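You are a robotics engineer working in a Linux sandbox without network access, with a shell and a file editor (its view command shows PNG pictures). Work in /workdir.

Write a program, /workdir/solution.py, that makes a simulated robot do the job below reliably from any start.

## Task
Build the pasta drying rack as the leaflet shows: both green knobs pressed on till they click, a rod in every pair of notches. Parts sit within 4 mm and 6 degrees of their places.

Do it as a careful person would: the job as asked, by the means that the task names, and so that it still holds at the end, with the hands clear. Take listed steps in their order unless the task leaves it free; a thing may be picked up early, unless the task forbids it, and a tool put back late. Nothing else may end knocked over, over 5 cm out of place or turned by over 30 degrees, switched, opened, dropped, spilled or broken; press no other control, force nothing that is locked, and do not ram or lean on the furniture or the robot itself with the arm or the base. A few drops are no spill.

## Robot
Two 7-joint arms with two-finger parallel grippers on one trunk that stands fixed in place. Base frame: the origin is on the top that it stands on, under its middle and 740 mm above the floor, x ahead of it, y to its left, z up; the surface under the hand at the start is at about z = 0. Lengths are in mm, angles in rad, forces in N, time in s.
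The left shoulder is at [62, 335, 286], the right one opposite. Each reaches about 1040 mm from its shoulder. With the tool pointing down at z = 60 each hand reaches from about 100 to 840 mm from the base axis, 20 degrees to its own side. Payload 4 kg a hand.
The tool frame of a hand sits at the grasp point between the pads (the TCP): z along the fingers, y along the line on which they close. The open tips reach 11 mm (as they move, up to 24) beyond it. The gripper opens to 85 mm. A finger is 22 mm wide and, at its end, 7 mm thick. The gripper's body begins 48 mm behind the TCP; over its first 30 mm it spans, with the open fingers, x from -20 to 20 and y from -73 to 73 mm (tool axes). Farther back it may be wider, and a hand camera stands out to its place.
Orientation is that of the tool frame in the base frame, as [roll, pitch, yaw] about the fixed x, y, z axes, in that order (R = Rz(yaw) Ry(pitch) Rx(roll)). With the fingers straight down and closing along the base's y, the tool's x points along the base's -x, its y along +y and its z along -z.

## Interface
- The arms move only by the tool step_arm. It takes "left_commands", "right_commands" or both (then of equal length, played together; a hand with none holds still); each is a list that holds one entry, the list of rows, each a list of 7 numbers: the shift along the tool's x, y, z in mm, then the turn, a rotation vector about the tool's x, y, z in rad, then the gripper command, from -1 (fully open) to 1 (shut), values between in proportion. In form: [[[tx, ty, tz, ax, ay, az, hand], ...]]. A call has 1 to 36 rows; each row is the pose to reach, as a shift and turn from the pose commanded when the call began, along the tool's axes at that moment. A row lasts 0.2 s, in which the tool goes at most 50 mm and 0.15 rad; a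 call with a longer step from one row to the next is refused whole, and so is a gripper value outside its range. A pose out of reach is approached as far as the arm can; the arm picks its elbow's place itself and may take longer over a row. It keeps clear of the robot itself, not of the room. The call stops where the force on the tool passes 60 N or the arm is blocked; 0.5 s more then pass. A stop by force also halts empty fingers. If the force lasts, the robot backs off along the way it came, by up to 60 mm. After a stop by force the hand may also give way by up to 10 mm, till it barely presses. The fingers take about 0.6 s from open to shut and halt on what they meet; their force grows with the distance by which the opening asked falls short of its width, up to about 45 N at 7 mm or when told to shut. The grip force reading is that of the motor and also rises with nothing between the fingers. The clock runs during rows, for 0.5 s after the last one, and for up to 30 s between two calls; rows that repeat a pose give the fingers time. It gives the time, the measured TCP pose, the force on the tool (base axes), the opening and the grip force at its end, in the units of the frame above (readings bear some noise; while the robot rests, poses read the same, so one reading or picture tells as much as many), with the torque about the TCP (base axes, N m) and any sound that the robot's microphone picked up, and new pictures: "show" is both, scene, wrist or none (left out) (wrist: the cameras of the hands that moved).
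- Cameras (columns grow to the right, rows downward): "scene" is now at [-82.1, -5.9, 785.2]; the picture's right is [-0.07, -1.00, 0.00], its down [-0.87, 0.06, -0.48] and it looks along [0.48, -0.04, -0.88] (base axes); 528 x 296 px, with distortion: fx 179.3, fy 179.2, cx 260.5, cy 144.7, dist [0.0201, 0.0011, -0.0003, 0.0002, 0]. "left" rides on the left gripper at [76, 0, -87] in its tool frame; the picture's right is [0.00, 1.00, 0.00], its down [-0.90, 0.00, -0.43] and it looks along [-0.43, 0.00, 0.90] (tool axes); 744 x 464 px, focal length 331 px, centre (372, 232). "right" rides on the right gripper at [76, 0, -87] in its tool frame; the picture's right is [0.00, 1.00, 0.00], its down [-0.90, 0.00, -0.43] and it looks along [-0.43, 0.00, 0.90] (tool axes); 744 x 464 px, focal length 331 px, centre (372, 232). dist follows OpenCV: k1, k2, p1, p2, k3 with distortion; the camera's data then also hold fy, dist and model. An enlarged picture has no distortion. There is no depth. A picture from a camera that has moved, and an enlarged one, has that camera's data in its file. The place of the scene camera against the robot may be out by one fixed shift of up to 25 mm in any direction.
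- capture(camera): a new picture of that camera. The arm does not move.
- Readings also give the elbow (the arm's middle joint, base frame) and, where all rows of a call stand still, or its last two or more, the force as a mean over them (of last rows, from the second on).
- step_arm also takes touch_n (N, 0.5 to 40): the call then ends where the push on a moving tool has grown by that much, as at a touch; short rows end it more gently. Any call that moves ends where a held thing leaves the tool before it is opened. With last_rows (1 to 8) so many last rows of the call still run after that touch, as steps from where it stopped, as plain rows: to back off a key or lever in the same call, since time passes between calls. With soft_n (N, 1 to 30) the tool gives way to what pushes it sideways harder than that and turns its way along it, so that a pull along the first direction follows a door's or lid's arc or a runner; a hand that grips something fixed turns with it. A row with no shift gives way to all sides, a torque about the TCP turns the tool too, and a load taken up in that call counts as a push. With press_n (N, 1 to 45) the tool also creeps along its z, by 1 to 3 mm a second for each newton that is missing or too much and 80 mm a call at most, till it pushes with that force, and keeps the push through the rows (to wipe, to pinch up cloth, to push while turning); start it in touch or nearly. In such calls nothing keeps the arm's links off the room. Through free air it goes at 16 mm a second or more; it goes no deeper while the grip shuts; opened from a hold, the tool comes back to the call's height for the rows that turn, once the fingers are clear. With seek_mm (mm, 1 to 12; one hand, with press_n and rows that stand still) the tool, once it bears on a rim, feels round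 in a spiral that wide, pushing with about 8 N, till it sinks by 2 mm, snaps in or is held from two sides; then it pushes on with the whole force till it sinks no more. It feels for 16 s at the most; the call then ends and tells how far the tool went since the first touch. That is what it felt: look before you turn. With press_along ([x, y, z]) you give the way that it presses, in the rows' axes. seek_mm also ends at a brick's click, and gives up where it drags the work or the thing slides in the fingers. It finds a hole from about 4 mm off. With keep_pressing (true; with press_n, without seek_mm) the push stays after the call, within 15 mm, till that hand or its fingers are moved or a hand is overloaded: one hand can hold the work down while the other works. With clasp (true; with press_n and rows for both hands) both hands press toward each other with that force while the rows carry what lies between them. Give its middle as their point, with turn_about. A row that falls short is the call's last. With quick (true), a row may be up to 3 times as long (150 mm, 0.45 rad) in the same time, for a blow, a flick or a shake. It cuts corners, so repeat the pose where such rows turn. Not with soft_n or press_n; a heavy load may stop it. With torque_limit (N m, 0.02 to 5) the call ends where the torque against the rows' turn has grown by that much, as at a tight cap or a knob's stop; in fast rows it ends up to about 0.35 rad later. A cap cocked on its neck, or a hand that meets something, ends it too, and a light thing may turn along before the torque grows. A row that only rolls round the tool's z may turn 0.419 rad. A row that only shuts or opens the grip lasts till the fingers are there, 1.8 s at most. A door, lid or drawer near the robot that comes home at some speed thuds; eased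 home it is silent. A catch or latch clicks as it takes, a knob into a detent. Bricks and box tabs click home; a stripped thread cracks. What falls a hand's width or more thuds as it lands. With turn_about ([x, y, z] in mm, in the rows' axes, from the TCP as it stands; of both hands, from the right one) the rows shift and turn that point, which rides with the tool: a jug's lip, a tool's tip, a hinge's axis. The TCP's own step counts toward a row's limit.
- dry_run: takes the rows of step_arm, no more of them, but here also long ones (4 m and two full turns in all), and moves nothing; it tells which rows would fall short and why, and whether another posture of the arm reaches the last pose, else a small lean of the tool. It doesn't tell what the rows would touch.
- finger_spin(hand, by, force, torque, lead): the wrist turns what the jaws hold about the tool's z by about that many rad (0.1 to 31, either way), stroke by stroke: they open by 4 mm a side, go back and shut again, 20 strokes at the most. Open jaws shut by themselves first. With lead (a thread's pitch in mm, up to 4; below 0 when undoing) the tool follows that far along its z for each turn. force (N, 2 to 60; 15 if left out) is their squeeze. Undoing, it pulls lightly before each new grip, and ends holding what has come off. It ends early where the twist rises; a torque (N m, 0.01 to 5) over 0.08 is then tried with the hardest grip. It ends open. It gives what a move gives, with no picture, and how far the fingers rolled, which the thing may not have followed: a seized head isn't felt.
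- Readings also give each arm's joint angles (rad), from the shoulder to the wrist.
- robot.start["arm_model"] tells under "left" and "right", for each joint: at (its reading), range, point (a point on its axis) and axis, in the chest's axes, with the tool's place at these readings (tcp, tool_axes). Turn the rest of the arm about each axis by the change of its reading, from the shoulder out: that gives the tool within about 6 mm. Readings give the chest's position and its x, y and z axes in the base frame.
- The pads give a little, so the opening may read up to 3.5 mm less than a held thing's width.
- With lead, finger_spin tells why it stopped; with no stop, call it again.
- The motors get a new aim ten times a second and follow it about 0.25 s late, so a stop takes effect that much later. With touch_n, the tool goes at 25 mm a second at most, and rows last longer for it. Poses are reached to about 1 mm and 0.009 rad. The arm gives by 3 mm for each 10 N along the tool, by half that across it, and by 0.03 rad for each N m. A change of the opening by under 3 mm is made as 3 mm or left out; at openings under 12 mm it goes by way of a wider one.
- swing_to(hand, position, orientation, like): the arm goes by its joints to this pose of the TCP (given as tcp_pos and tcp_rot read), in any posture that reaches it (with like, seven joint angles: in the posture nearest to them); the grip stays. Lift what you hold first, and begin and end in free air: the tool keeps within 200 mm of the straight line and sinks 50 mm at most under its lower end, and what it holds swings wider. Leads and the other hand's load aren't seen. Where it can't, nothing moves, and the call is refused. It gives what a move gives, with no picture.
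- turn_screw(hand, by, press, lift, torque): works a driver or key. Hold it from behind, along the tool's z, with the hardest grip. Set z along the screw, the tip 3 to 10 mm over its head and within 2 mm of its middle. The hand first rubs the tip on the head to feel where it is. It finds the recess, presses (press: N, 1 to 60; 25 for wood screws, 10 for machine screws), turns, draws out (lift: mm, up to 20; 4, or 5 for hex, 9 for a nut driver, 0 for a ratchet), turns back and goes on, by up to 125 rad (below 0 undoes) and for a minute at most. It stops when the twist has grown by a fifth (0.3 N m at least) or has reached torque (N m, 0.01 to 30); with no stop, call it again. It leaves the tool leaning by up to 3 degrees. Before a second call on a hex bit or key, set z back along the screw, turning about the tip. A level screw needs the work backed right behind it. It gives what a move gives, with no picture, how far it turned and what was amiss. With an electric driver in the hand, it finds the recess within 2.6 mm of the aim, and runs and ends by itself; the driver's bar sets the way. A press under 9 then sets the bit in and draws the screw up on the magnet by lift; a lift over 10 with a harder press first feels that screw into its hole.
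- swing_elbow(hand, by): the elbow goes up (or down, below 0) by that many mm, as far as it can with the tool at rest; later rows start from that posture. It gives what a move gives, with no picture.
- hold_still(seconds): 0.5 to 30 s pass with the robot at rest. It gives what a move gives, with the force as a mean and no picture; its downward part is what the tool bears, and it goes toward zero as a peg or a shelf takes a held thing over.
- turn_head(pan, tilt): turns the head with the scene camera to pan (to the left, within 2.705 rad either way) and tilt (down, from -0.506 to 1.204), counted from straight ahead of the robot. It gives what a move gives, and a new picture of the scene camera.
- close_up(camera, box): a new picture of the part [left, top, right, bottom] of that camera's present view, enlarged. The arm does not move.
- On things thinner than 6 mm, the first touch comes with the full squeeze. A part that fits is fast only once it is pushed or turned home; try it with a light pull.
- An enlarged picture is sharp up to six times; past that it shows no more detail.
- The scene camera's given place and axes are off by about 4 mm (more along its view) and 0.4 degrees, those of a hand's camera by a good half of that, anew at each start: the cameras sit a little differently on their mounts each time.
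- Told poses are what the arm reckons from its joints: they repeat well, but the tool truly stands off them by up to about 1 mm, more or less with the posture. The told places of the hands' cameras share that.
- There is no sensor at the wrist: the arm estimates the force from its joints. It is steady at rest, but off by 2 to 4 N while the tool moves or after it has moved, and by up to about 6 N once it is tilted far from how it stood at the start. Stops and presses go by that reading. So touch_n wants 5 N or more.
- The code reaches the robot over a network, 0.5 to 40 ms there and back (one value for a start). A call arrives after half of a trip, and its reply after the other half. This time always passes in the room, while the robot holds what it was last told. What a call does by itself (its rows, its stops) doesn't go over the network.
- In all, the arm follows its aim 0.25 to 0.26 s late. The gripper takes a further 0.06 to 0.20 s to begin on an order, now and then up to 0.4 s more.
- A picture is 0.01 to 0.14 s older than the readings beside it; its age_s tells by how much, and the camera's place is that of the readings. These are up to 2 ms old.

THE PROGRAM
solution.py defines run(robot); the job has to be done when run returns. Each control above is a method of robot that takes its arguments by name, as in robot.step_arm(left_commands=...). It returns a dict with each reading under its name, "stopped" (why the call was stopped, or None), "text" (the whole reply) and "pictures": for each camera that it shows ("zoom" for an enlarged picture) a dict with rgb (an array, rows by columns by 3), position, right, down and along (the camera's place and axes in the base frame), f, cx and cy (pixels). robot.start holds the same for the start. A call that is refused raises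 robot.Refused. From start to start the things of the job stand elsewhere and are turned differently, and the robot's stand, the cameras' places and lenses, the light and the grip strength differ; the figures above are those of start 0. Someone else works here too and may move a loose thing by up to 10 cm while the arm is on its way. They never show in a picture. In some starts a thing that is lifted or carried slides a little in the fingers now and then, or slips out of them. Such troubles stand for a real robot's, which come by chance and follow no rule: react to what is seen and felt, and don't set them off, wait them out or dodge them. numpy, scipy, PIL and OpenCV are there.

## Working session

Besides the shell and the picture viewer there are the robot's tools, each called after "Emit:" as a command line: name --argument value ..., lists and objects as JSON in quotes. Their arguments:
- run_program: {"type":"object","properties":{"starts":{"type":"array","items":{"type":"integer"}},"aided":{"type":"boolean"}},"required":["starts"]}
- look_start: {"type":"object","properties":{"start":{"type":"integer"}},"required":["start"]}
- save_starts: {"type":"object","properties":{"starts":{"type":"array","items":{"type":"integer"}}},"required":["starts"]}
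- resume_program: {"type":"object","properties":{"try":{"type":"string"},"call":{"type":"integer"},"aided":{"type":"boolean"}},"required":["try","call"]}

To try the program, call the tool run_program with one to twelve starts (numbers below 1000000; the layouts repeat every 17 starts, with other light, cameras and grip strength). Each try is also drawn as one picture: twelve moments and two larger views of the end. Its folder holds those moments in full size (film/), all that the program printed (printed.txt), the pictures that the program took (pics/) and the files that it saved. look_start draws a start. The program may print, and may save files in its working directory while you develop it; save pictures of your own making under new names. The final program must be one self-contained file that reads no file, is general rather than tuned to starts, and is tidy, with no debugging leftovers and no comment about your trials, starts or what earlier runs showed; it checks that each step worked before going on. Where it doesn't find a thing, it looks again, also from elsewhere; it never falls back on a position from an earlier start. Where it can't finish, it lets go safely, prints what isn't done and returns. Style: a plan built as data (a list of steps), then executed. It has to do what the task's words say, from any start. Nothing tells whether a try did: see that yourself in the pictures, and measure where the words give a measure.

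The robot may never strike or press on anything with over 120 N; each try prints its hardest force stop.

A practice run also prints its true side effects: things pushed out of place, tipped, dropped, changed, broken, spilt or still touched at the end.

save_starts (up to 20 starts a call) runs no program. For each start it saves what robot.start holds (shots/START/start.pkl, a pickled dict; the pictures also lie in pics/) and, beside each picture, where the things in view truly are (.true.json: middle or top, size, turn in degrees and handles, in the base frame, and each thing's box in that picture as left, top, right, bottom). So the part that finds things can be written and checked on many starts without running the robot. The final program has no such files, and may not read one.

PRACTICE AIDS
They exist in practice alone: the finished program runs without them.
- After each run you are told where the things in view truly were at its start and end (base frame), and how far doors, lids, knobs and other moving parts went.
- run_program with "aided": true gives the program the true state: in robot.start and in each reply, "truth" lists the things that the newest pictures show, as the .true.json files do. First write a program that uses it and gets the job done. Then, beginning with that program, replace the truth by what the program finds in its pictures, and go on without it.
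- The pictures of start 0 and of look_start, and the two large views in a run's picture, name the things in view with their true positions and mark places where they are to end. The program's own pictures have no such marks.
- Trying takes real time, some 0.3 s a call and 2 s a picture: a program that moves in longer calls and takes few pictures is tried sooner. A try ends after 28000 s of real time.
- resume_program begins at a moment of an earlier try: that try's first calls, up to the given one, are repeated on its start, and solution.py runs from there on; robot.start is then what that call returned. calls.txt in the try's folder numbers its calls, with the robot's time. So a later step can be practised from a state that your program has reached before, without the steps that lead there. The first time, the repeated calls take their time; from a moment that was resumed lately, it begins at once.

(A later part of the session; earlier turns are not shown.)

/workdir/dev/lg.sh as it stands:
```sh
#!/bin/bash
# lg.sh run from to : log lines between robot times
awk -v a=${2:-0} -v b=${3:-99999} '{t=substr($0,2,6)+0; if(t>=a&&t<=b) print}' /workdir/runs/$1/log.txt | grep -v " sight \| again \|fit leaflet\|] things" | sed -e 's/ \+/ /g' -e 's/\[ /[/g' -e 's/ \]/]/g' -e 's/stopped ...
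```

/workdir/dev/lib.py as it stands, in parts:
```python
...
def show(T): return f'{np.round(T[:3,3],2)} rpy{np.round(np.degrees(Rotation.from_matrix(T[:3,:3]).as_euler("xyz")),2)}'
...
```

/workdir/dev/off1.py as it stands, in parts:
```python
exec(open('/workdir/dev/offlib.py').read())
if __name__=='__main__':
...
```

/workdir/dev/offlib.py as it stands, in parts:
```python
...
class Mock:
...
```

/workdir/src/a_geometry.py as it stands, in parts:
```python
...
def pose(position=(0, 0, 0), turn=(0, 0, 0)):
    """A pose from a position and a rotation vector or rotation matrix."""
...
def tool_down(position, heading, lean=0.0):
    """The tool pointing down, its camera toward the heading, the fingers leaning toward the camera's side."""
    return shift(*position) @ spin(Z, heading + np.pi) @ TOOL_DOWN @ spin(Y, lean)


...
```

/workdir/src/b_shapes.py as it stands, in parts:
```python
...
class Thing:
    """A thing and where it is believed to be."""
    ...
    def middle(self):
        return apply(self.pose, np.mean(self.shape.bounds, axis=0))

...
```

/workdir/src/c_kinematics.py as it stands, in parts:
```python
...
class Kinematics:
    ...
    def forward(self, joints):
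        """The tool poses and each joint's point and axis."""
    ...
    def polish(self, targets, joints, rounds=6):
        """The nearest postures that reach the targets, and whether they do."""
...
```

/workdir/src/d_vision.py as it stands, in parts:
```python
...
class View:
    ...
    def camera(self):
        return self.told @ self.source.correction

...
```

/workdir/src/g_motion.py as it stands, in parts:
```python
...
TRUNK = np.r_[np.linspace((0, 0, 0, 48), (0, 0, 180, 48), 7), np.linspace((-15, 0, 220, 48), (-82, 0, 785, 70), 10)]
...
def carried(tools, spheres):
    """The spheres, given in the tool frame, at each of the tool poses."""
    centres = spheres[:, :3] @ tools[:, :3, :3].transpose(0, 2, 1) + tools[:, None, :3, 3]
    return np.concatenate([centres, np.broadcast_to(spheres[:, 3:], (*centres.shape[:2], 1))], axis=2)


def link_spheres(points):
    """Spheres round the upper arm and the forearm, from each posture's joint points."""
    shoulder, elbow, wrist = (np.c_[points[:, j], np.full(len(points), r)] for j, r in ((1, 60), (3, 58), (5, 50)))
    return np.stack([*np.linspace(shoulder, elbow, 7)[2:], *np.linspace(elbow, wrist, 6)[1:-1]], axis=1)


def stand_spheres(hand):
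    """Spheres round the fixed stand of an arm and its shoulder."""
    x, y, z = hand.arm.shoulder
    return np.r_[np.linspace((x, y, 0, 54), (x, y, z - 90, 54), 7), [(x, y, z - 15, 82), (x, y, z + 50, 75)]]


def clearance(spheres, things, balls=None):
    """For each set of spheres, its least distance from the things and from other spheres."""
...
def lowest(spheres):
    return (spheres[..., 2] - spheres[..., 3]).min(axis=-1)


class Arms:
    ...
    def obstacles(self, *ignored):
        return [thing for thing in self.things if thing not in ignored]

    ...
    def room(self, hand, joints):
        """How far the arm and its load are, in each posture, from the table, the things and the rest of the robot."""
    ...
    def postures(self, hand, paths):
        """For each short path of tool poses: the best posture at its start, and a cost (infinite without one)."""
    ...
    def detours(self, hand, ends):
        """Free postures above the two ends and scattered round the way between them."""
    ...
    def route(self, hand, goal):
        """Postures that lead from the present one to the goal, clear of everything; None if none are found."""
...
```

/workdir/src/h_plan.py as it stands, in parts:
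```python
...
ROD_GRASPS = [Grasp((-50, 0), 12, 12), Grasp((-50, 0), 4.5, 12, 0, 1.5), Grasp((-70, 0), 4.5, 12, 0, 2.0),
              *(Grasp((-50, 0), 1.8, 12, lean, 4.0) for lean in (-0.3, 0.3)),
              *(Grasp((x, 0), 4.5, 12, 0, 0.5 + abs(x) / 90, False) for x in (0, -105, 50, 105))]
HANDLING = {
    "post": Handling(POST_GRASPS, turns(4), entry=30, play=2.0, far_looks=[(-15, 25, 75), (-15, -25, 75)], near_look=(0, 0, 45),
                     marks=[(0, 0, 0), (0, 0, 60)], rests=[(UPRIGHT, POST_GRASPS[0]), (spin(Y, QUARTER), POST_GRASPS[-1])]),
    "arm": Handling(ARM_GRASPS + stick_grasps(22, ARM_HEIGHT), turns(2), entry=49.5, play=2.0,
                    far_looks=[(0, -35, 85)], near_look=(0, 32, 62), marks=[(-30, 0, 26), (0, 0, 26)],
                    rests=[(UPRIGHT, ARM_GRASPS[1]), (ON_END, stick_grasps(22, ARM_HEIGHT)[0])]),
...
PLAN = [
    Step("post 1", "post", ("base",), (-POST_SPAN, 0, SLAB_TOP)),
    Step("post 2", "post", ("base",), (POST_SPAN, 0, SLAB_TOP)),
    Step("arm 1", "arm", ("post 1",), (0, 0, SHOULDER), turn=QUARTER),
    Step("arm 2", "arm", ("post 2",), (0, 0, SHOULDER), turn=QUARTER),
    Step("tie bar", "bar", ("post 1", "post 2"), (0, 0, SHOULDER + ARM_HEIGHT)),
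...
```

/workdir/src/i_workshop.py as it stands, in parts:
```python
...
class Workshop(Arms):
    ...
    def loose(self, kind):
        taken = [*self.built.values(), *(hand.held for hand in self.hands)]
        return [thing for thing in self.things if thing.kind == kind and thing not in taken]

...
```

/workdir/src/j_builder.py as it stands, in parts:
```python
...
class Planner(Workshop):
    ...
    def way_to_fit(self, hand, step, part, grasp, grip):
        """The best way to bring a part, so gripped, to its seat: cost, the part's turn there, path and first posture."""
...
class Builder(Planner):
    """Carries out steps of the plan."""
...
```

```bash
cd /workdir && dev/lg.sh 019_start17 305 330 260; echo;  dev/lg.sh 019_start17 640 800 220; echo; dev/lg.sh 019_start18 420 560 220
```

```text
[318.9] fit examine bar [347.4 281.8 8.4] rpy[-0. 0. 95.2] sup 1.00 fill 0.86 ev 1073 len 840 #25 moved [-0.8 -1.6 1.7] rpy[0. -0.4 -0.2] 
[327.7] TROUBLE Trouble("the bar wasn't caught") ['carry_out:1892', 'seize:1747']

[643.5] fit inspect rod 2 [266. -72.1 244.5] rpy[-0. 1.1 95.] sup 0.94 fill 0.93 ev 406 len 459 #80 moved [3.4 -0.3 -0.2] rpy[-0. 1.1 0.1] 
[643.5] STEP rod 2 cpu 77
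[643.5] choice right cost 5.2 thing [355. -394. 27.] grasp (-50, 0) lean 0.0 tool [355.6 -444. 39.6] rpy[180. -0. -89.9] setdown False q [-0.44 0.18 0. 2.29 -0. 0.67 -1.13]
[643.5] route right [[262.0, -16.0, 347.0], [356.0, -150.0, 392.0], [306.0, -444.0, 145.0]]
[656.1] fit examine rod [355.8 -394.3 25.] rpy[-0. 0.9 89.9] sup 0.97 fill 0.86 ev 718 len 772 #81 moved [-0.3 -0.3 -2.3] rpy[-0. 0.8 -0.2] 
[663.0] fit held rod (1) [355.6 -394.3 26.3] rpy[-0. 0.1 90.] sup 0.99 fill 0.94 ev 173 len 175 #82 moved [0.1 -0. 1.3] rpy[-0. -0.6 0.2]  grip [-50.1 -0. 11.6] rpy[180. 0.6 179.8]
[664.3] route right [[355.0, -443.0, 75.0], [429.0, -92.0, 389.0], [254.0, 64.0, 322.0]]
[671.1] fit held rod (1) [249.9 113.3 300.4] rpy[-0.1 8.4 94.8] sup 0.98 fill 0.85 ev 363 len 372 #83 moved [-0.2 -0.1 -10.1] rpy[0. 8.4 -0.2]  grip [-50. -0.2 21.7] rpy[-180. -7.7 -180.]
[673.5] fit held rod (1) [249.9 113.7 308.4] rpy[-0.3 1.1 94.9] sup 1.00 fill 0.85 ev 388 len 388 #84 moved [0. 0. -1.4] rpy[0. 0.8 -0.]  grip [-49.9 -0.1 23.] rpy[-180. -8.5 -180.]
[673.5] route right [[254.0, 62.0, 325.0], [270.0, -128.0, 350.0], [270.0, -128.0, 300.0]]
[677.5] fit held rod (1) [265.8 -77.4 285.4] rpy[-0. -0.1 95.] sup 0.98 fill 0.95 ev 392 len 404 #85 moved [-1.5 -0.1 0.3] rpy[0. -0.2 -0.1]  grip [-48.4 -0.2 22.5] rpy[-180. -8.3 -179.9]
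[677.5] fit mate arm [315.2 -176.7 222.7] rpy[-0.2 0.1 -174.8] sup 1.00 fill 0.94 ev 1410 len 682 #86 moved [-0.2 -0.2 0.2] rpy[-0.6 0.1 0.] 
[677.5] fit mate arm [296.9 32.7 222.7] rpy[-0.3 0.1 -175.] sup 1.00 fill 0.96 ev 1722 len 835 #87 moved [0. -0. -0.1] rpy[-0.4 -0. -0.] 
[681.3] reply right [271. -126.7 270.5] rpy[180. 8.5 -84.9] w 11.5 F [-0.1 -0.5 1.3] ["touch
[681.3] insert rod 2 short 10.8 rel [-0. -0.5 10.8] rpy[0. -0.2 0.] F [-0.1 -0.5 1.3]
[682.1] route right [[270.0, -127.0, 282.0], [197.0, -31.0, 333.0], [254.0, 63.0, 325.0]]
[685.9] fit held rod (1) [249.2 114.8 308.1] rpy[-0.2 0.8 94.8] sup 1.00 fill 0.81 ev 388 len 390 #88 moved [1.5 0. -0.6] rpy[-0. 0.5 0.]  grip [-49.8 -0.2 23.3] rpy[-180. -8.7 -179.9]
[685.9] route right [[254.0, 62.0, 324.0], [251.0, -44.0, 357.0], [271.0, -128.0, 300.0]]
[689.5] fit held rod (1) [265.5 -77.6 284.8] rpy[-0.2 -0.1 94.9] sup 0.98 fill 0.92 ev 393 len 406 #89 moved [-1.6 -0. 0.4] rpy[0. -0.2 -0.]  grip [-48.3 -0.2 22.6] rpy[-180. -8.5 -179.9]
[689.5] fit mate arm [315.4 -176.7 222.7] rpy[-0.2 0.1 -174.8] sup 1.00 fill 0.92 ev 1409 len 682 #90 moved [-0.3 0.1 -0.] rpy[-0. 0. -0.1] 
[689.5] fit mate arm [297. 33. 222.7] rpy[-0.3 0.1 -175.1] sup 1.00 fill 0.96 ev 1706 len 834 #91 moved [-0.2 -0.3 -0.1] rpy[0. -0. -0.1] 
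[695.4] reply right [270.4 -125.5 270.4] rpy[-179.8 8.3 -85.] w 11.5 F [1.2 -2.3 1.1] ["touch
[695.4] insert rod 2 short 10.4 rel [0.9 0. 10.4] rpy[-0.2 0.2 -0.1] F [1.2 -2.3 1.1]
[696.1] route right [[269.0, -127.0, 282.0], [258.0, -17.0, 340.0], [254.0, 63.0, 325.0]]
[699.7] fit held rod (1) [248.1 114.9 309.1] rpy[-0.2 0.1 95.3] sup 1.00 fill 0.81 ev 389 len 391 #92 moved [1.6 0. -0.3] rpy[-0. 0.2 0.]  grip [-49.8 -0.2 23.2] rpy[-180. -8.7 -179.9]
[699.7] route right [[253.0, 62.0, 324.0], [239.0, -6.0, 314.0], [271.0, -128.0, 300.0]]
[703.4] fit held rod (1) [265.2 -77.4 283.9] rpy[-0.1 0.2 95.1] sup 0.98 fill 0.95 ev 395 len 406 #93 moved [-1.1 -0. 0.2] rpy[0. -0.1 -0.]  grip [-48.7 -0.2 22.8] rpy[-180. -8.6 -179.9]
[703.4] fit mate arm [315.5 -176.9 222.7] rpy[-0.2 0.1 -175.] sup 1.00 fill 0.94 ev 1411 len 679 #94 moved [-0.1 0.1 0.] rpy[0. -0. -0.2] 
[703.4] fit mate arm [297.1 33. 222.8] rpy[-0.4 0.1 -175.2] sup 1.00 fill 0.96 ev 1702 len 841 #95 moved [-0.1 0. 0.1] rpy[-0.1 0. -0.1] 
[708.1] reply right [272.1 -127. 270.6] rpy[-179.9 8.5 -84.8] w 11.5 F [0.8 -1.8 1.1] ["touch
[708.1] insert rod 2 short 10.6 rel [-0.2 0.3 10.6] rpy[-0.1 0.1 0.1] F [0.8 -1.8 1.1]
[708.9] route right [[272.0, -127.0, 282.0], [252.0, 4.0, 350.0], [254.0, 62.0, 325.0]]
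[713.2] fit held rod (1) [249.5 114.1 309.8] rpy[0.1 0.2 95.] sup 0.99 fill 0.83 ev 384 len 388 #96 moved [1.1 0. -0.3] rpy[-0. 0.2 0.]  grip [-49.8 -0.2 23.2] rpy[-180. -8.8 -179.9]
[713.2] route right [[255.0, 62.0, 325.0], [261.0, -36.0, 351.0], [271.0, -128.0, 300.0]]
[717.7] fit held rod (1) [266.3 -76.9 283.5] rpy[0.2 0.1 94.8] sup 0.98 fill 0.93 ev 398 len 408 #97 moved [-2.1 -0. 0.2] rpy[0. -0.1 -0.]  grip [-47.8 -0.2 22.6] rpy[-180. -8.7 -179.9]
[717.7] fit mate arm [315.6 -176.7 222.4] rpy[-0.2 0.1 -175.] sup 1.00 fill 0.93 ev 1409 len 677 #98 moved [-0.1 -0.2 -0.3] rpy[-0. 0. 0.] 
[717.7] fit mate arm [297.2 32.8 222.9] rpy[-0.4 0.1 -175.2] sup 0.99 fill 0.95 ev 1706 len 843 #99 moved [-0.1 0.2 0.1] rpy[0. -0. 0.] 
[721.6] reply right [269.5 -125.4 270.2] rpy[179.8 8.7 -85.2] w 11.5 F [1.1 -0.5 3.5] ["touch
[721.6] insert rod 2 short 10.5 rel [0.5 -0.5 10.5] rpy[0.2 -0. -0.3] F [1.1 -0.5 3.5]
[722.4] route right [[269.0, -126.0, 282.0], [251.0, -89.0, 336.0], [254.0, 63.0, 325.0]]
[726.9] fit held rod (1) [248. 114.8 309.3] rpy[-0.1 0.4 95.2] sup 1.00 fill 0.80 ev 393 len 393 #100 moved [2. 0. -0.2] rpy[-0. 0.2 0.]  grip [-49.7 -0.2 23.1] rpy[-180. -8.9 -179.9]
[726.9] route right [[253.0, 62.0, 325.0], [268.0, -66.0, 367.0], [271.0, -128.0, 300.0]]
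[731.5] fit held rod (1) [266.1 -77.1 280.6] rpy[-0.2 3.6 95.3] sup 0.98 fill 0.91 ev 388 len 402 #101 moved [-2. -0. -3.4] rpy[-0. 3.4 -0.]  grip [-47.2 -0.2 26.2] rpy[180. -12.3 -179.9]
[731.5] fit mate arm [315.3 -176.6 222.6] rpy[-0.2 0.1 -174.9] sup 1.00 fill 0.92 ev 1393 len 664 #102 moved [0.3 -0.1 0.2] rpy[-0. -0. 0.1] 
[731.5] fit mate arm [297.2 32.9 222.7] rpy[-0.3 0.1 -175.2] sup 1.00 fill 0.95 ev 1714 len 827 #103 moved [0. -0.1 -0.2] rpy[0.1 0. 0.] 
[735.3] reply right [270.7 -124.6 270.6] rpy[-179.9 12.3 -84.5] w 11.5 F [-0.2 -2.1 2.] ["touch
[735.3] insert rod 2 short 10.5 rel [0.8 0.3 10.5] rpy[-0.1 -0. 0.4] F [-0.2 -2.1 2.]
[736.1] route right [[270.0, -126.0, 282.0], [284.0, -3.0, 363.0], [254.0, 62.0, 325.0]]
[740.4] fit held rod (1) [250.5 107.9 308.4] rpy[-0.4 0.5 94.5] sup 0.99 fill 0.76 ev 385 len 392 #104 moved [-4.1 0. -0.7] rpy[-0. 0.4 0.]  grip [-43. -0.2 26.] rpy[-180. -12.7 -180.]
[740.4] route right [[254.0, 61.0, 325.0], [252.0, -57.0, 365.0], [270.0, -123.0, 300.0]]
[745.1] fit held rod (1) [266.7 -88.2 284.6] rpy[-0.2 0.1 94.8] sup 1.00 fill 0.91 ev 394 len 400 #105 moved [-12. -0. 0.2] rpy[0. -0.2 -0.]  grip [-31.4 -0.2 23.2] rpy[180. -12.5 -179.9]
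[745.1] TROUBLE Trouble("the rod doesn't go in") ['carry_out:1899', 'insert:1837']
[750.5] route right [[270.0, -123.0, 362.0], [210.0, 144.0, 326.0], [191.0, 140.0, 88.0]]
[757.6] fit held rod (1) [142.2 139.9 73.1] rpy[-0.1 -0.3 -180.] sup 0.95 fill 0.91 ev 192 len 204 #106 moved [12. -0. 0.3] rpy[0. -0.1 -0.]  grip [-43.2 -0.2 25.5] rpy[180. -12.4 -179.9]
[757.6] setdown [155. 140. 11.8] rpy[0. 0. 180.]
[760.6] reply right [203.1 140.6 34.3] rpy[-179.9 12.8 0.1] w 11.5 F [1. -1.4 1.1] ["touch
[763.4] route right [[216.0, 139.0, 93.0], [358.0, 170.0, 277.0], [400.0, -90.0, 370.0]]

[424.1] reply right [427.4 -118.8 292.4] rpy[-179.7 0.5 39.4] w 24.8 F [-0.3 0.3 1.5] ["touch
[424.1] insert knob 2 short 0.2 rel [-0.1 0.6 0.2] rpy[-0.2 -0.2 0.1] F [-0.3 0.3 1.5]
[426.2] reply right [428.2 -118.2 291.1] rpy[-179.8 -0.1 39.4] w 24.8 F [-1.6 0.4 17.1] ['heard: snap']
[432.7] fit inspect knob 2 [427.5 -118. 260.] rpy[-0.1 0.5 39.] sup 0.99 fill 0.98 ev 173 len 177 #43 moved [0.4 -0.1 -0.6] rpy[-0.1 0.5 -0.3] 
[432.7] STEP rod 1 cpu 52
[432.7] choice right cost 5.0 thing [336. -539. 26.] grasp (-50, 0) lean 0.0 tool [321.4 -586.7 37.8] rpy[-180. 0.4 -107.3] setdown False q [-0.86 0.28 0. 2.14 -0.01 0.72 -1.01]
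[443.1] fit examine rod [336.2 -538.3 25.8] rpy[-0. 0.2 72.7] sup 1.00 fill 1.00 ev 733 len 737 #44 moved [0.6 0.3 -0.1] rpy[0. 0.6 0.1] 
[449.9] fit held rod (1) [334.6 -538. 27.5] rpy[0.1 -0.2 72.6] sup 1.00 fill 1.00 ev 164 len 164 #45 moved [-0.5 0.1 1.5] rpy[-0. -0.4 -0.]  grip [-49.4 0.1 9.5] rpy[180. 0.4 -180.]
[451.1] route right [[320.0, -585.0, 72.0], [252.0, -435.0, 320.0], [262.0, -304.0, 319.0]]
[459.3] fit held rod (1) [224.1 -334.3 308.8] rpy[-0.2 -0.1 -141.] sup 1.00 fill 1.00 ev 351 len 353 #46 moved [-0. 0.2 0.] rpy[-0. -0.2 0.1]  grip [-49.4 0.2 9.5] rpy[180. 0.7 179.9]
[463.0] fit held rod (1) [371.3 -215.2 283.1] rpy[-0.1 0.6 -141.2] sup 1.00 fill 1.00 ev 351 len 351 #47 moved [-0. -0. -1.] rpy[-0. 0.5 -0.]  grip [-49.4 0.2 10.5] rpy[180. 0.1 179.9]
[463.0] fit mate arm [264. -250.8 222.4] rpy[0.3 0. 129.2] sup 0.95 fill 0.85 ev 1728 len 886 #48 moved [0. 0.4 0.3] rpy[0.3 -0.2 0.] 
[463.0] fit mate arm [427.5 -117.7 222.3] rpy[0.2 0. 129.3] sup 0.96 fill 0.73 ev 1547 len 744 #49 moved [0.1 -0.2 0.1] rpy[0.3 -0.2 -0.1] 
[468.3] insert rod 1 short 2.0 rel [0. 0.4 2.] rpy[-0.3 -0.2 -0.4] F [-1.3 -0.3 -0.5]
[472.6] fit inspect rod 1 [371.5 -215.4 244.1] rpy[-0. 0.2 39.2] sup 0.99 fill 1.00 ev 401 len 404 #50 moved [0.1 -0.4 -0.3] rpy[-0. 0.2 0.] 
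[472.6] STEP rod 2 cpu 57
[472.6] choice right cost 4.6 thing [373. -555. 21.] grasp (-50, 0) lean 0.0 tool [358.5 -602.8 33.5] rpy[-180. 0.1 -107.2] setdown False q [-0.81 0.36 0. 2.04 -0. 0.74 -1.06]
[482.9] fit examine rod [374.5 -550.1 25.4] rpy[-0. 0.6 72.7] sup 0.99 fill 1.00 ev 695 len 705 #51 moved [5.1 0.4 4.1] rpy[-0. 0.7 -0.1] 
[489.5] fit held rod (1) [372.8 -549.4 26.5] rpy[0.2 0.1 72.5] sup 0.99 fill 1.00 ev 163 len 166 #52 moved [-0.5 0.1 1.1] rpy[0. -0.5 0.]  grip [-48.9 0.1 10.5] rpy[-180. 0.5 180.]
[490.7] route right [[357.0, -597.0, 72.0], [318.0, -555.0, 266.0], [289.0, -179.0, 345.0]]
[497.5] fit held rod (1) [259.7 -202.6 333.] rpy[0.1 -0. -140.9] sup 0.99 fill 0.88 ev 301 len 308 #53 moved [-12.1 0. -0.6] rpy[-0. -0. 0.]  grip [-36.8 0.1 11.3] rpy[180. 0.5 179.9]
[499.4] fit held rod (1) [250.9 -209.2 333.1] rpy[0.1 0.1 -140.9] sup 0.98 fill 0.89 ev 313 len 322 #54 moved [-0. 0. -0.2] rpy[0. 0.2 0.]  grip [-36.8 0.2 11.4] rpy[180. 0.3 179.9]
[501.7] fit held rod (1) [311.1 -160.4 282.8] rpy[0.4 0.6 -141.] sup 0.99 fill 1.00 ev 361 len 367 #55 moved [12. -0. -0.8] rpy[0. 0.5 -0.]  grip [-48.8 0.2 12.2] rpy[180. -0.2 179.9]
[504.1] fit held rod (1) [259.6 -202.1 334.] rpy[0.4 -0.2 -140.8] sup 0.99 fill 0.88 ev 302 len 310 #56 moved [-12. -0. 0.5] rpy[-0. -0.4 -0.]  grip [-36.8 0.1 11.7] rpy[180. 0.2 179.9]
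[506.0] fit held rod (1) [246.4 -212.9 334.1] rpy[0.1 -0. -140.8] sup 0.98 fill 0.88 ev 311 len 324 #57 moved [5.1 -0. 0.4] rpy[-0. -0.2 0.]  grip [-41.9 0.1 11.3] rpy[180. 0.4 179.9]
[509.0] fit held rod (1) [314.5 -158.2 283.1] rpy[0.4 0.5 -140.9] sup 0.99 fill 1.00 ev 357 len 363 #58 moved [6.9 0. -0.7] rpy[0. 0.5 -0.]  grip [-48.8 0.2 11.9] rpy[180. -0.1 179.9]
[512.1] fit held rod (1) [260.4 -202.4 334.4] rpy[0.4 -0.3 -140.8] sup 0.99 fill 0.88 ev 300 len 310 #59 moved [-12. -0. 0.2] rpy[-0. -0.4 -0.]  grip [-36.8 0.1 11.6] rpy[180. 0.3 179.9]
[514.0] fit held rod (1) [260.4 -202.5 333.6] rpy[0. 0.2 -140.8] sup 0.99 fill 0.89 ev 316 len 322 #60 moved [-12. 0. 0.1] rpy[0. 0.1 0.]  grip [-24.8 0.1 11.5] rpy[180. 0.3 179.9]
[515.9] fit held rod (1) [255.8 -206.1 334.1] rpy[0.1 -0.5 -140.7] sup 0.97 fill 0.92 ev 196 len 209 #61 moved [-6. 0. 1.] rpy[-0. -0.7 0.]  grip [-18.7 0.2 10.5] rpy[180. 1. 179.9]
[518.9] fit held rod (2) [297.2 -172.7 282.2] rpy[0.4 1.4 -140.9] sup 0.99 fill 1.00 ev 211 len 218 #62 moved [29.9 -0.1 -2.5] rpy[0. 1.3 -0.]  grip [-48.7 0.2 12.5] rpy[-180. -0.3 179.9]
[518.9] TROUBLE Trouble("the rod doesn't go in") ['carry_out:1899', 'insert:1837']
[524.9] route right [[335.0, -141.0, 354.0], [212.0, -62.0, 307.0], [214.0, -28.0, 86.0]]
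[530.1] fit held rod (1) [189.9 -68.9 74.2] rpy[-0. -0.4 -120.] sup 1.00 fill 1.00 ev 299 len 299 #63 moved [-0. 0. 1.2] rpy[-0. -0.8 0.]  grip [-48.7 0.2 11.3] rpy[180. 0.5 179.9]
[530.1] setdown [190. -70. 13.6] rpy[0. 0. -120.]
[533.2] reply right [213.8 -26.1 25.2] rpy[-179.8 -0.5 59.9] w 11.6 F [-0.3 -0.7 1.2] ["touch
[536.0] route right [[213.0, -27.0, 86.0], [241.0, -117.0, 300.0], [400.0, -90.0, 370.0]]
```

```bash
cd /workdir && cat >> dev/offlib.py <<'EOF'
def from_state(run,name):
    s=pickle.load(open(f'/workdir/runs/{run}/{name}','rb')); n=int(run.split('start')[1])%17
    r=Mock(); r.start=pickle.load(open(f'/workdir/shots/{n}/start.pkl','rb')); r.start.update(s['readings'])
    b=Builder(r); b.things=[Thing(k,p) for k,p in s['things']]; b.built={k:b.things[i] for k,i in s['built'].items()}
    for h,(t,c) in zip(b.hands,s['cams']): h.camera.table,h.camera.correction=t,c
    for h,hs in zip(b.hands,s.get('hands',[])):
        h.opening=hs['opening']
        if hs['held'] is not None: h.held,h.grip,h.grasp=b.things[hs['held']],hs['grip'],HANDLING[b.things[hs['held']].kind].grasps[hs['grasp']]
    return b
def put(h,T,q):
    j,ok=h.arm.polish(T[None],np.array([q]),rounds=20); assert ok[0]
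    h.readings[h.name+'_joint angles']=j[0].tolist(); h.readings[h.name+'_tcp_pos']=T[:3,3].tolist(); h.readings[h.name+'_tcp_rot']=Rotation.from_matrix(T[:3,:3]).as_euler('xyz').tolist(); h.aim=T
def rpy(p,a): return pose(p,Rotation.from_euler('xyz',a,degrees=True).as_matrix())
def room_parts(b,hand,joints):
    other, things = b.other(hand), b.obstacles(hand.held)
    tools, points, _ = hand.arm.forward(joints)
    load, links = carried(tools, b.load(hand)), link_spheres(points)
    out={'stands':clearance(load,[],b.stands),'low':lowest(load)-8,'linkstand':clearance(links,[],np.r_[TRUNK,stand_spheres(other)])}
    for t in things:
        for nm,sp in (('load',load),('link',links)):
            c=clearance(sp,[t])
            if c.min()<30: out[nm+' '+t.kind+str(t.middle.round())]=c
    for k,v in out.items(): print('     ',k,v.round(0))
    print('      room',b.room(hand,joints).round(0))
EOF
cat > dev/r1.py <<'EOF'
exec(open('/workdir/dev/offlib.py').read())
for run,st,hn,T,q,grip,th in [('019_start19','state_0634.pkl',0,rpy([175.6,-247.2,72.2],[-165.7,0.4,84.9]),[1.14,0.97,0.,0.92,-0.22,1.38,-2.57],rpy([-49.8,0.1,11.2],[180,0,180]),(168,-297)),
   ('019_start28','state_0758.pkl',1,rpy([280.3,-456.6,72.7],[165.7,0.,-90.3]),[-0.33,0.46,0.,1.97,0.1,0.96,-1.31],rpy([-52.3,0.1,11.2],[180,0,180]),(278,-407))]:
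    b=from_state(run,st); h=b.hands[hn]; o=b.other(h); put(h,T,q); h.readings[h.name+'_width']=11.5
    sp=tool_down((130, 670 * o.side, 400), 0.6 * o.side); put(o,sp,b.postures(o,sp[None,None])[0][0])
    h.held=min(b.loose('rod'),key=lambda t:np.linalg.norm(t.middle[:2]-th)); h.grip=grip; h.grasp=ROD_GRASPS[0]
    step=[s for s in PLAN if s.name not in b.built][0]
    cost,twin,path,joints=b.way_to_fit(h,step,h.held,h.grasp,grip); print(step.name,cost,show(path[0]),joints, h.joints)
    room_parts(b,h,np.linspace(h.joints,joints,14))
    d=b.detours(h,np.array([h.joints,joints])); print(len(d))
    for k in range(3): t0=time.time(); print(b.route(h,joints) is not None,time.time()-t0)
EOF
OMP_NUM_THREADS=1 python3 dev/r1.py
```

```text
rod 6 3.243430946498765 [197.76 145.89 320.3 ] rpy[180.     0.   -82.78] [ 0.927 -0.183  0.003  1.978  0.001  1.347  0.521] [ 1.242  0.948 -0.018  1.154 -0.239  1.144 -2.623]
      stands [ 43.  26.  -7. -24.  14.  65.  73.  22.  30.  85.  73.  29.  14.  31.]
      low [ 37.  71. 102. 130. 156. 181. 205. 226. 245. 260. 272. 280. 286. 288.]
      linkstand [ 96. 106. 114. 123. 133. 138. 146. 152. 157. 164. 168. 174. 179. 185.]
      load post[337. -84. 147.] [102.  79.  48.  29.  10.  18.  12.  20.  36.  56.  83. 104. 139. 178.]
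      load arm[338. -84. 235.] [ 53.  23.   4.  -6.  -9. -14. -11.   4.  23.  48.  73.  99. 127. 157.]
      load bar[325.  20. 253.] [106.  78.  51.  21.  10.  28.  26.  10.  12.  25.  43.  62.  82.  94.]
      load knob[338. -84. 273.] [111.  80.  58.  24.  -2.   2.  25.  21.  26.  44.  70. 101. 136. 175.]
      load rod[285.  15. 244.] [ 70.  44.  12. -12.  13.  30.   6. -12.   4.  20.  33.  47.  62.  69.]
      load rod[250.  11. 244.] [ 53.  29.  -9. -10.  22.  14.   2.  -8.   7.  19.  30.  39.  45.  49.]
      room [ 37.  23.  -9. -24.  -9. -14. -11. -12.   4.  19.  30.  29.  14.  31.]
63
False 0.6542026996612549
True 1.0759873390197754
True 0.3541538715362549
rod 4 3.2773546580544797 [203.25  38.42 320.93] rpy[180.    0.  -78.4] [ 1.197  0.211  0.001  1.574 -0.     1.356 -2.565] [-0.387  0.478  0.028  2.241  0.14   0.657 -1.284]
      stands [148. 155. 163. 172. 181. 190. 200. 211. 223. 235. 228. 172. 118.  70.]
      low [ 38.  50.  62.  74.  88. 104. 122. 142. 164. 188. 213. 239. 265. 289.]
      linkstand [277. 270. 263. 256. 249. 242. 236. 230. 223. 214. 200. 179. 152. 122.]
      load base[304. -82.  26.] [ 54.  42.  26.  31.  54.  77.  82.  99. 121. 145. 173. 197. 221. 245.]
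      load post[ 326. -185.  146.] [ 76.  44.  16.   6.  23.  34.  22. -10.  19.  18.  37.  81. 115. 162.]
      load post[285.  20. 146.] [272. 250. 225. 196. 163. 129.  94.  65.  50.  32.  14.  -6.  16.  67.]
      load arm[ 325. -185.  236.] [166. 153. 138. 110.  71.  29. -10. -21.   3. -10.  30.  75. 118. 157.]
      load arm[283.  21. 236.] [312. 294. 269. 237. 199. 156. 110.  65.  32.   6. -12.   4.  24.  49.]
      load bar[306. -83. 254.] [194. 174. 143. 108.  74.  48.  13.  -8.  -5.  -5.  -6.  -8.  18.  65.]
      load knob[285.  19. 273.] [334. 312. 287. 257. 223. 187. 150. 116.  88.  59.  23. -10.   3.  51.]
      load knob[ 325. -185.  272.] [206. 181. 150. 114.  79.  52.  22. -16.  11.  37.  37.  72. 113. 158.]
      load rod[378. -65. 243.] [217. 184. 144. 101.  57.  12. -12. -17.  -9.  -9.  18.  51.  90. 136.]
      load rod[264. -87. 244.] [177. 160. 134. 110.  92.  55.  30.  30.  36.  36.  32.  17.  24.  51.]
      load rod[343. -74. 244.] [199. 169. 132.  93.  53.  15.   0. -13. -11.  -6.  -8.  17.  58. 105.]
      load rod[ 238. -404.   27.] [ 26.  59.  90. 117. 140. 159. 177. 197. 217. 236. 261. 289. 321. 353.]
      room [ 26.  42.  16.   6.  23.  12. -12. -21. -11. -10. -12. -10.   3.  49.]
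110
False 1.6406495571136475
False 1.5616812705993652
True 1.3974294662475586
```

View /workdir/runs/019_start18/o053.jpg

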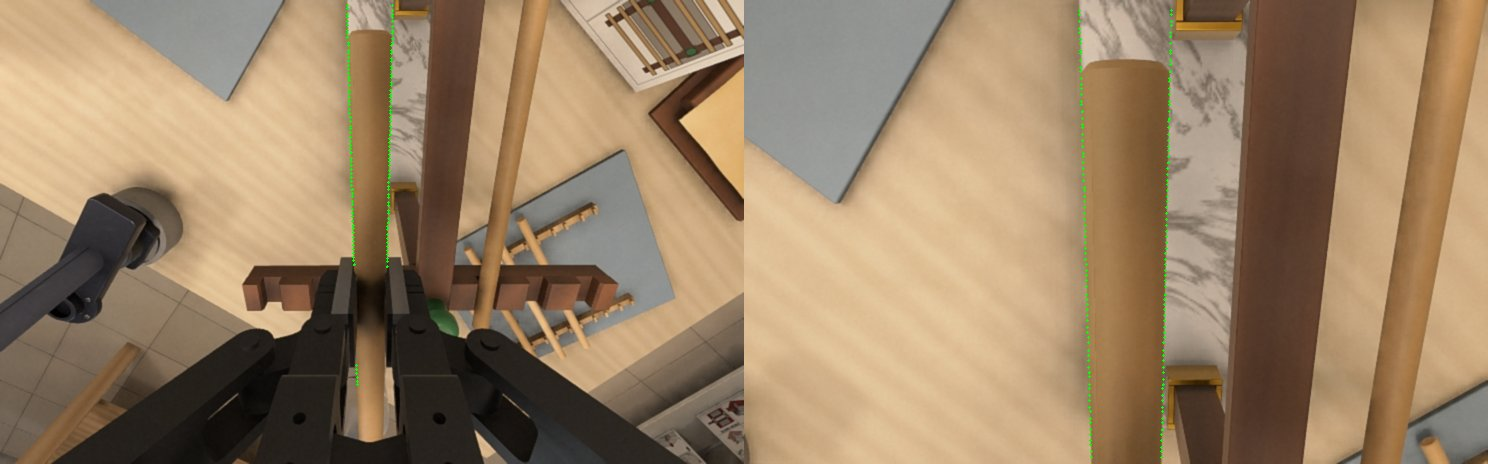

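```bash
cd /workdir && dev/lg.sh 019_start25 150 260 330; echo;  dev/lg.sh 019_start28 140 162 260; dev/lg.sh 019_start28 415 440 330; echo; dev/lg.sh 019_start27 365 390 260; echo; dev/lg.sh 019_start21 735 760 260; grep "] things" runs/019_start{17,25,28,21}/log.txt | cut -c1-700
```

```text
[154.8] fit examine post [447.8 384.6 8.2] rpy[0.1 0.2 5.] sup 0.96 fill 0.88 ev 621 len 448 #1 moved [0.2 0.3 -3.2] rpy[-0.1 0.1 1.3] 
[161.8] fit held post (1) [447.9 386.5 9.6] rpy[0. -0.8 94.9] sup 0.92 fill 0.98 ev 242 len 217 #2 moved [2.4 -0.3 1.] rpy[-0. -0.7 0.]  grip [-2.1 -0.3 204.6] rpy[180. 0.7 180.]
[164.9] reply left [407.3 154.9 276.8] rpy[179.1 0.8 -127.9] w 0.0 F [-0.7 -0.2 -0.1] ['stopped in row 7 (left hand): the held thing left the tool; the commanded pose is now the measured one']
[164.9] TROUBLE Trouble('a move was stopped') ['carry_out:1899', 'insert:1823', 'sight:1799', 'travel:1245']
[223.7] fit inspect post 1 [247.9 -29.6 22.] rpy[0.1 0.3 11.8] sup 0.11 fill 0.00 ev -1337 len 1431 #3 moved [1.2 1.2 0.2] rpy[0.1 0.3 -0.2] 
[223.7] fit inspect post 2 [452.3 10.7 22.] rpy[-0.1 0.3 12.3] sup 0.18 fill 0.02 ev -864 len 1157 #4 moved [-0.5 -1.9 0.4] rpy[-0.1 0.3 0.2] 
[223.7] STEP post 1 cpu 64
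[223.7] choice left cost 0.4 thing [441. 252. 133.] grasp (0, 190) lean 0.0 tool [441.4 251.9 213.3] rpy[-180. -0.1 -108.2] setdown False q [0.21 0.31 0. 1.44 -0. 1.38 1.68]
[257.9] fit examine post [441.5 252.2 7.6] rpy[0.1 0.2 71.1] sup 0.96 fill 0.82 ev 659 len 542 #5 moved [0.7 0.1 -0.8] rpy[0.1 0.1 -0.7] 

[142.3] cameras [[0.5, -0.2, -1.7, -0.2, 2.3, 0.7], [0.0, -1.1, -0.3, -2.9, 3.3, 1.6]] [304. -82. -0.] rpy[0. 0.1 101.4] [0.95, 0.4, 0.64, 0.73, 0.95, 0.91, 0.98, 0.96]
[142.3] STEP post 1 cpu 34
[142.3] choice left cost 0.1 thing [449. 333. 146.] grasp (0, 190) lean 0.0 tool [449.4 333.1 226.5] rpy[180. -0.1 -3.3] setdown False q [-0.14 0.21 0. 1.55 -0. 1.39 0.2]
[159.9] fit examine post [451.2 328.8 25.6] rpy[0. -0.1 -0.7] sup 0.52 fill 0.50 ev 81 len 454 #1 moved [1.8 -4.2 4.1] rpy[0. -0. 2.6] 
[159.9] TROUBLE Trouble("the post isn't where it was") ['carry_out:1890', 'approach:1727', 'examine:1718']
[422.7] fit examine bar [348. 238.2 8.6] rpy[-0. -0.2 88.] sup 1.00 fill 0.99 ev 1007 len 791 #28 moved [0.2 0.6 6.5] rpy[-0. -0.8 -0.1] 
[429.7] fit held bar (1) [346.1 238.3 7.7] rpy[-0.2 -0.4 -91.5] sup 1.00 fill 0.99 ev 267 len 240 #29 moved [0.2 0.2 -0.8] rpy[-0. -0.7 0.5]  grip [-30.1 0.2 27.1] rpy[180. 0.7 179.5]
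[430.9] route right [[348.0, 268.0, 71.0], [449.0, 110.0, 260.0], [308.0, -245.0, 331.0]]
[431.5] reply right [349. 266.8 71.4] rpy[-179.7 -0.2 88.1] w 0.0 F [-2.2 0.1 -0.7] ['stopped in row 1 (right hand): the held thing left the tool; the commanded pose is now the measured one']
[431.5] TROUBLE Trouble('a move was stopped') ['carry_out:1899', 'insert:1823', 'sight:1799', 'travel:1245']
[436.4] route right [[349.0, 267.0, 132.0], [369.0, 206.0, 222.0], [400.0, -90.0, 370.0]]

[380.1] fit examine knob [442.6 91.3 9.6] rpy[0. 81.4 4.] sup 0.93 fill 0.71 ev 337 len 386 #38 moved [0.9 -0. 0.8] rpy[-1.5 0. 0.2] 
[384.9] reply left [451.4 97.2 35.8] rpy[171.1 14.8 91.8] w 39.2 F [-0.5 -1.9 0.6] ["touch
[384.9] TROUBLE Trouble('the fingers met something') ['carry_out:1892', 'seize:1740']

[752.8] fit examine rod [313.5 -277.2 12.1] rpy[-0. 0.1 166.8] sup 0.52 fill 0.47 ev 106 len 678 #102 moved [18. -0.1 1.8] rpy[-0. 0.7 -0.3] 
[752.8] TROUBLE Trouble("the rod isn't where it was") ['carry_out:1890', 'approach:1727', 'examine:1718']
[758.2] route right [[381.0, -292.0, 184.0], [345.0, -282.0, 267.0], [400.0, -90.0, 370.0]]
runs/019_start17/log.txt:[  57.2] things [('wall', [1095, 0, 750]), ('leaflet', [611, -83, 138]), ('base', [307, -72, 26]), ('post', [443, 310, 134]), ('post', [436, 385, 135]), ('arm', [289, 276, 23]), ('arm', [204, 276, 25]), ('bar', [346, 282, 13]), ('knob', [467, 38, 13]), ('knob', [498, 186, 22]), ('rod', [314, -395, 25]), ('rod', [354, -392, 23]), ('rod', [395, -399, 22]), ('rod', [435, -392, 22]), ('rod', [231, -393, 17]), ('rod', [274, -393, 22]), ('holder', [443, 310, 18]), ('holder', [436, 385, 19])] missing {} built ['base']
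runs/019_start17/log.txt:[ 384.2] things [('wall', [1095, 0, 750]), ('holder', [443, 310, 18]), ('holder', [436, 385, 19]), ('leaflet', [612, -83, 138]), ('base', [307, -72, 26]), ('post', [315, -177, 146]), ('post', [297, 33, 144]), ('arm', [315, -177, 236]), ('arm', [297, 33, 236]), ('bar', [276, 280, 14]), ('knob', [467, 38, 13]), ('knob', [498, 187, 21]), ('rod', [315, -393, 26]), ('rod', [355, -394, 27]), ('rod', [395, -392, 24]), ('rod', [234, -394, 22]), ('rod', [277, -395, 28]), ('rod', [436, -393, 29])] missing {} built ['base', 'post 1', 'post 2', 'arm 1', 'arm 2']
runs/019_start17/log.txt:[ 808.1] things [('wall', [1095, 0, 750]), ('holder', [443, 310, 18]), ('holder', [436, 385, 19]), ('leaflet', [612, -83, 138]), ('base', [307, -72, 26]), ('post', [315, -177, 147]), ('post', [297, 33, 147]), ('arm', [315, -177, 236]), ('arm', [297, 33, 236]), ('bar', [306, -72, 255]), ('knob', [315, -177, 274]), ('knob', [297, 34, 272]), ('rod', [346, -69, 245]), ('rod', [266, -75, 245]), ('rod', [315, -395, 25]), ('rod', [274, -397, 23]), ('rod', [149, 140, 11]), ('rod', [236, -394, 27])] missing {} built ['base', 'post 1', 'post 2', 'arm 1', 'arm 2', 'tie bar', 'knob 1', 'knob 2', 'rod 1', 'rod 2']
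runs/019_start17/log.txt:[1056.0] things [('wall', [1095, 0, 750]), ('holder', [443, 310, 18]), ('holder', [436, 385, 19]), ('leaflet', [611, -83, 138]), ('base', [307, -72, 26]), ('post', [315, -176, 147]), ('post', [297, 34, 147]), ('arm', [315, -177, 236]), ('arm', [297, 33, 236]), ('bar', [306, -72, 255]), ('knob', [315, -177, 274]), ('knob', [297, 34, 272]), ('rod', [346, -69, 245]), ('rod', [266, -76, 245]), ('rod', [380, -65, 245]), ('rod', [231, -79, 245]), ('rod', [416, -62, 245]), ('rod', [197, -81, 245])] missing {} built ['base', 'post 1', 'post 2', 'arm 1', 'arm 2', 'tie bar', 'knob 1', 'knob 2', 'rod 1', 'rod 2', 'rod 3', 'rod 4', 'rod 5', 'rod 6']
runs/019_start25/log.txt:[  52.3] things [('wall', [1095, 0, 750]), ('leaflet', [608, 20, 137]), ('base', [349, -9, 26]), ('post', [448, 384, 136]), ('post', [442, 458, 134]), ('arm', [295, 352, 24]), ('arm', [403, 483, 23]), ('bar', [352, 357, 16]), ('knob', [348, 149, 14]), ('knob', [295, 141, 13]), ('rod', [298, -279, 27]), ('rod', [339, -276, 28]), ('rod', [257, -281, 24]), ('rod', [377, -272, 21]), ('rod', [218, -286, 26]), ('rod', [178, -288, 26]), ('holder', [448, 384, 20]), ('holder', [442, 458, 19])] missing {} built ['base']
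runs/019_start25/log.txt:[ 223.7] things [('wall', [1095, 0, 750]), ('holder', [448, 384, 20]), ('holder', [442, 458, 19]), ('leaflet', [608, 20, 137]), ('base', [350, -9, 26]), ('post', [441, 252, 133]), ('post', [442, 458, 133]), ('arm', [295, 351, 22]), ('arm', [402, 483, 22]), ('bar', [352, 356, 15]), ('knob', [348, 149, 12]), ('knob', [295, 141, 12]), ('rod', [298, -279, 26]), ('rod', [258, -282, 28]), ('rod', [339, -276, 27]), ('rod', [379, -275, 27]), ('rod', [217, -285, 22]), ('rod', [178, -287, 25])] missing {} built ['base']
runs/019_start25/log.txt:[ 850.2] things [('wall', [1095, 0, 750]), ('holder', [448, 384, 20]), ('holder', [442, 458, 19]), ('leaflet', [608, 20, 137]), ('base', [350, -10, 26]), ('post', [246, -31, 146]), ('post', [453, 13, 147]), ('arm', [247, -31, 236]), ('arm', [452, 12, 235]), ('bar', [350, -9, 254]), ('knob', [247, -31, 274]), ('knob', [453, 13, 273]), ('rod', [358, -49, 245]), ('rod', [340, 30, 244]), ('rod', [364, -83, 244]), ('rod', [333, 65, 244]), ('rod', [372, -118, 244]), ('rod', [179, -286, 25])] missing {} built ['base', 'post 1', 'post 2', 'arm 1', 'arm 2', 'tie bar', 'knob 1', 'knob 2', 'rod 1', 'rod 2', 'rod 3', 'rod 4', 'rod 5']
runs/019_start25/log.txt:[ 961.1] things [('wall', [1095, 0, 750]), ('holder', [448, 384, 20]), ('holder', [442, 458, 19]), ('leaflet', [608, 20, 137]), ('base', [350, -9, 26]), ('post', [246, -31, 147]), ('post', [453, 13, 148]), ('arm', [246, -31, 235]), ('arm', [453, 12, 235]), ('bar', [349, -9, 254]), ('knob', [247, -31, 274]), ('knob', [452, 14, 274]), ('rod', [357, -49, 245]), ('rod', [340, 31, 245]), ('rod', [365, -83, 244]), ('rod', [333, 65, 245]), ('rod', [372, -117, 245]), ('rod', [325, 99, 245])] missing {} built ['base', 'post 1', 'post 2', 'arm 1', 'arm 2', 'tie bar', 'knob 1', 'knob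 2', 'rod 1', 'rod 2', 'rod 3', 'rod 4', 'rod 5', 'rod 6']
runs/019_start28/log.txt:[  57.3] things [('wall', [1095, 0, 750]), ('leaflet', [610, -67, 137]), ('base', [304, -82, 26]), ('post', [447, 258, 131]), ('arm', [180, 352, 14]), ('arm', [293, 238, 20]), ('bar', [348, 237, 14]), ('knob', [473, -1, 14]), ('knob', [383, 136, 21]), ('rod', [317, -401, 24]), ('rod', [277, -404, 25]), ('rod', [357, -403, 24]), ('rod', [398, -406, 25]), ('rod', [237, -401, 25]), ('rod', [198, -404, 26]), ('post', [449, 333, 146]), ('holder', [447, 258, 16]), ('holder', [450, 333, 31])] missing {} built ['base']
runs/019_start28/log.txt:[ 214.3] things [('wall', [1095, 0, 750]), ('holder', [447, 258, 16]), ('holder', [450, 333, 31]), ('leaflet', [611, -68, 137]), ('base', [304, -82, 26]), ('post', [449, 330, 133]), ('post', [447, 256, 132]), ('arm', [179, 355, 12]), ('arm', [293, 240, 20]), ('bar', [349, 238, 8]), ('knob', [385, 135, 21]), ('knob', [474, -2, 14]), ('rod', [318, -403, 27]), ('rod', [277, -405, 26]), ('rod', [358, -403, 26]), ('rod', [398, -403, 26]), ('rod', [238, -402, 27]), ('rod', [198, -403, 27])] missing {} built ['base']
runs/019_start28/log.txt:[ 481.8] things [('wall', [1095, 0, 750]), ('holder', [447, 258, 16]), ('holder', [450, 333, 31]), ('leaflet', [611, -68, 137]), ('base', [304, -82, 26]), ('post', [326, -184, 147]), ('post', [284, 21, 146]), ('arm', [326, -184, 235]), ('arm', [284, 22, 235]), ('bar', [347, 241, 14]), ('knob', [474, -2, 14]), ('knob', [384, 135, 21]), ('rod', [318, -404, 27]), ('rod', [358, -403, 27]), ('rod', [278, -407, 26]), ('rod', [398, -403, 26]), ('rod', [238, -404, 27]), ('rod', [198, -404, 27])] missing {} built ['base', 'post 1', 'post 2', 'arm 1', 'arm 2']
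runs/019_start28/log.txt:[ 835.3] things [('wall', [1095, 0, 750]), ('holder', [447, 258, 16]), ('holder', [450, 333, 31]), ('leaflet', [610, -68, 136]), ('base', [305, -82, 26]), ('post', [326, -184, 146]), ('post', [284, 21, 146]), ('arm', [326, -184, 236]), ('arm', [284, 21, 235]), ('bar', [305, -84, 254]), ('knob', [326, -185, 273]), ('knob', [284, 20, 273]), ('rod', [343, -73, 245]), ('rod', [265, -91, 244]), ('rod', [378, -67, 244]), ('rod', [278, -404, 28]), ('rod', [237, -404, 25]), ('rod', [198, -403, 27])] missing {} built ['base', 'post 1', 'post 2', 'arm 1', 'arm 2', 'tie bar', 'knob 1', 'knob 2', 'rod 1', 'rod 2', 'rod 3']
runs/019_start21/log.txt:[  52.6] things [('wall', [1095, 0, 750]), ('leaflet', [606, -25, 137]), ('base', [345, -35, 26]), ('post', [459, 294, 134]), ('post', [464, 368, 133]), ('arm', [303, 284, 22]), ('arm', [198, 293, 22]), ('bar', [379, 326, 14]), ('knob', [485, -141, 12]), ('knob', [384, 152, 21]), ('rod', [351, -380, 26]), ('rod', [311, -371, 25]), ('rod', [390, -389, 24]), ('rod', [272, -361, 25]), ('rod', [234, -352, 26]), ('rod', [194, -343, 25]), ('holder', [459, 294, 18]), ('holder', [464, 368, 17])] missing {} built ['base']
runs/019_start21/log.txt:[ 730.3] things [('wall', [1095, 0, 750]), ('holder', [459, 294, 18]), ('holder', [464, 368, 17]), ('leaflet', [606, -25, 137]), ('base', [344, -36, 26]), ('post', [325, -139, 146]), ('post', [364, 67, 147]), ('arm', [325, -139, 235]), ('arm', [364, 67, 236]), ('bar', [344, -35, 255]), ('knob', [325, -139, 273]), ('knob', [364, 68, 273]), ('rod', [383, -43, 245]), ('rod', [305, -30, 245]), ('rod', [418, -48, 245]), ('rod', [270, -23, 244]), ('rod', [235, -17, 244]), ('rod', [331, -281, 10])] missing {} built ['base', 'post 1', 'post 2', 'arm 1', 'arm 2', 'tie bar', 'knob 1', 'knob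 2', 'rod 1', 'rod 2', 'rod 3', 'rod 4', 'rod 6']
runs/019_start21/log.txt:[ 803.5] things [('wall', [1095, 0, 750]), ('holder', [459, 294, 18]), ('holder', [464, 368, 17]), ('leaflet', [606, -25, 137]), ('base', [344, -36, 26]), ('post', [325, -139, 147]), ('post', [364, 67, 147]), ('arm', [325, -139, 236]), ('arm', [364, 68, 236]), ('bar', [344, -36, 254]), ('knob', [325, -139, 273]), ('knob', [364, 68, 273]), ('rod', [384, -44, 244]), ('rod', [305, -30, 244]), ('rod', [418, -50, 244]), ('rod', [271, -23, 244]), ('rod', [453, -56, 245]), ('rod', [236, -17, 245])] missing {} built ['base', 'post 1', 'post 2', 'arm 1', 'arm 2', 'tie bar', 'knob 1', 'knob 2', 'rod 1', 'rod 2', 'rod 3', 'rod 4', 'rod 5', 'rod 6']
```

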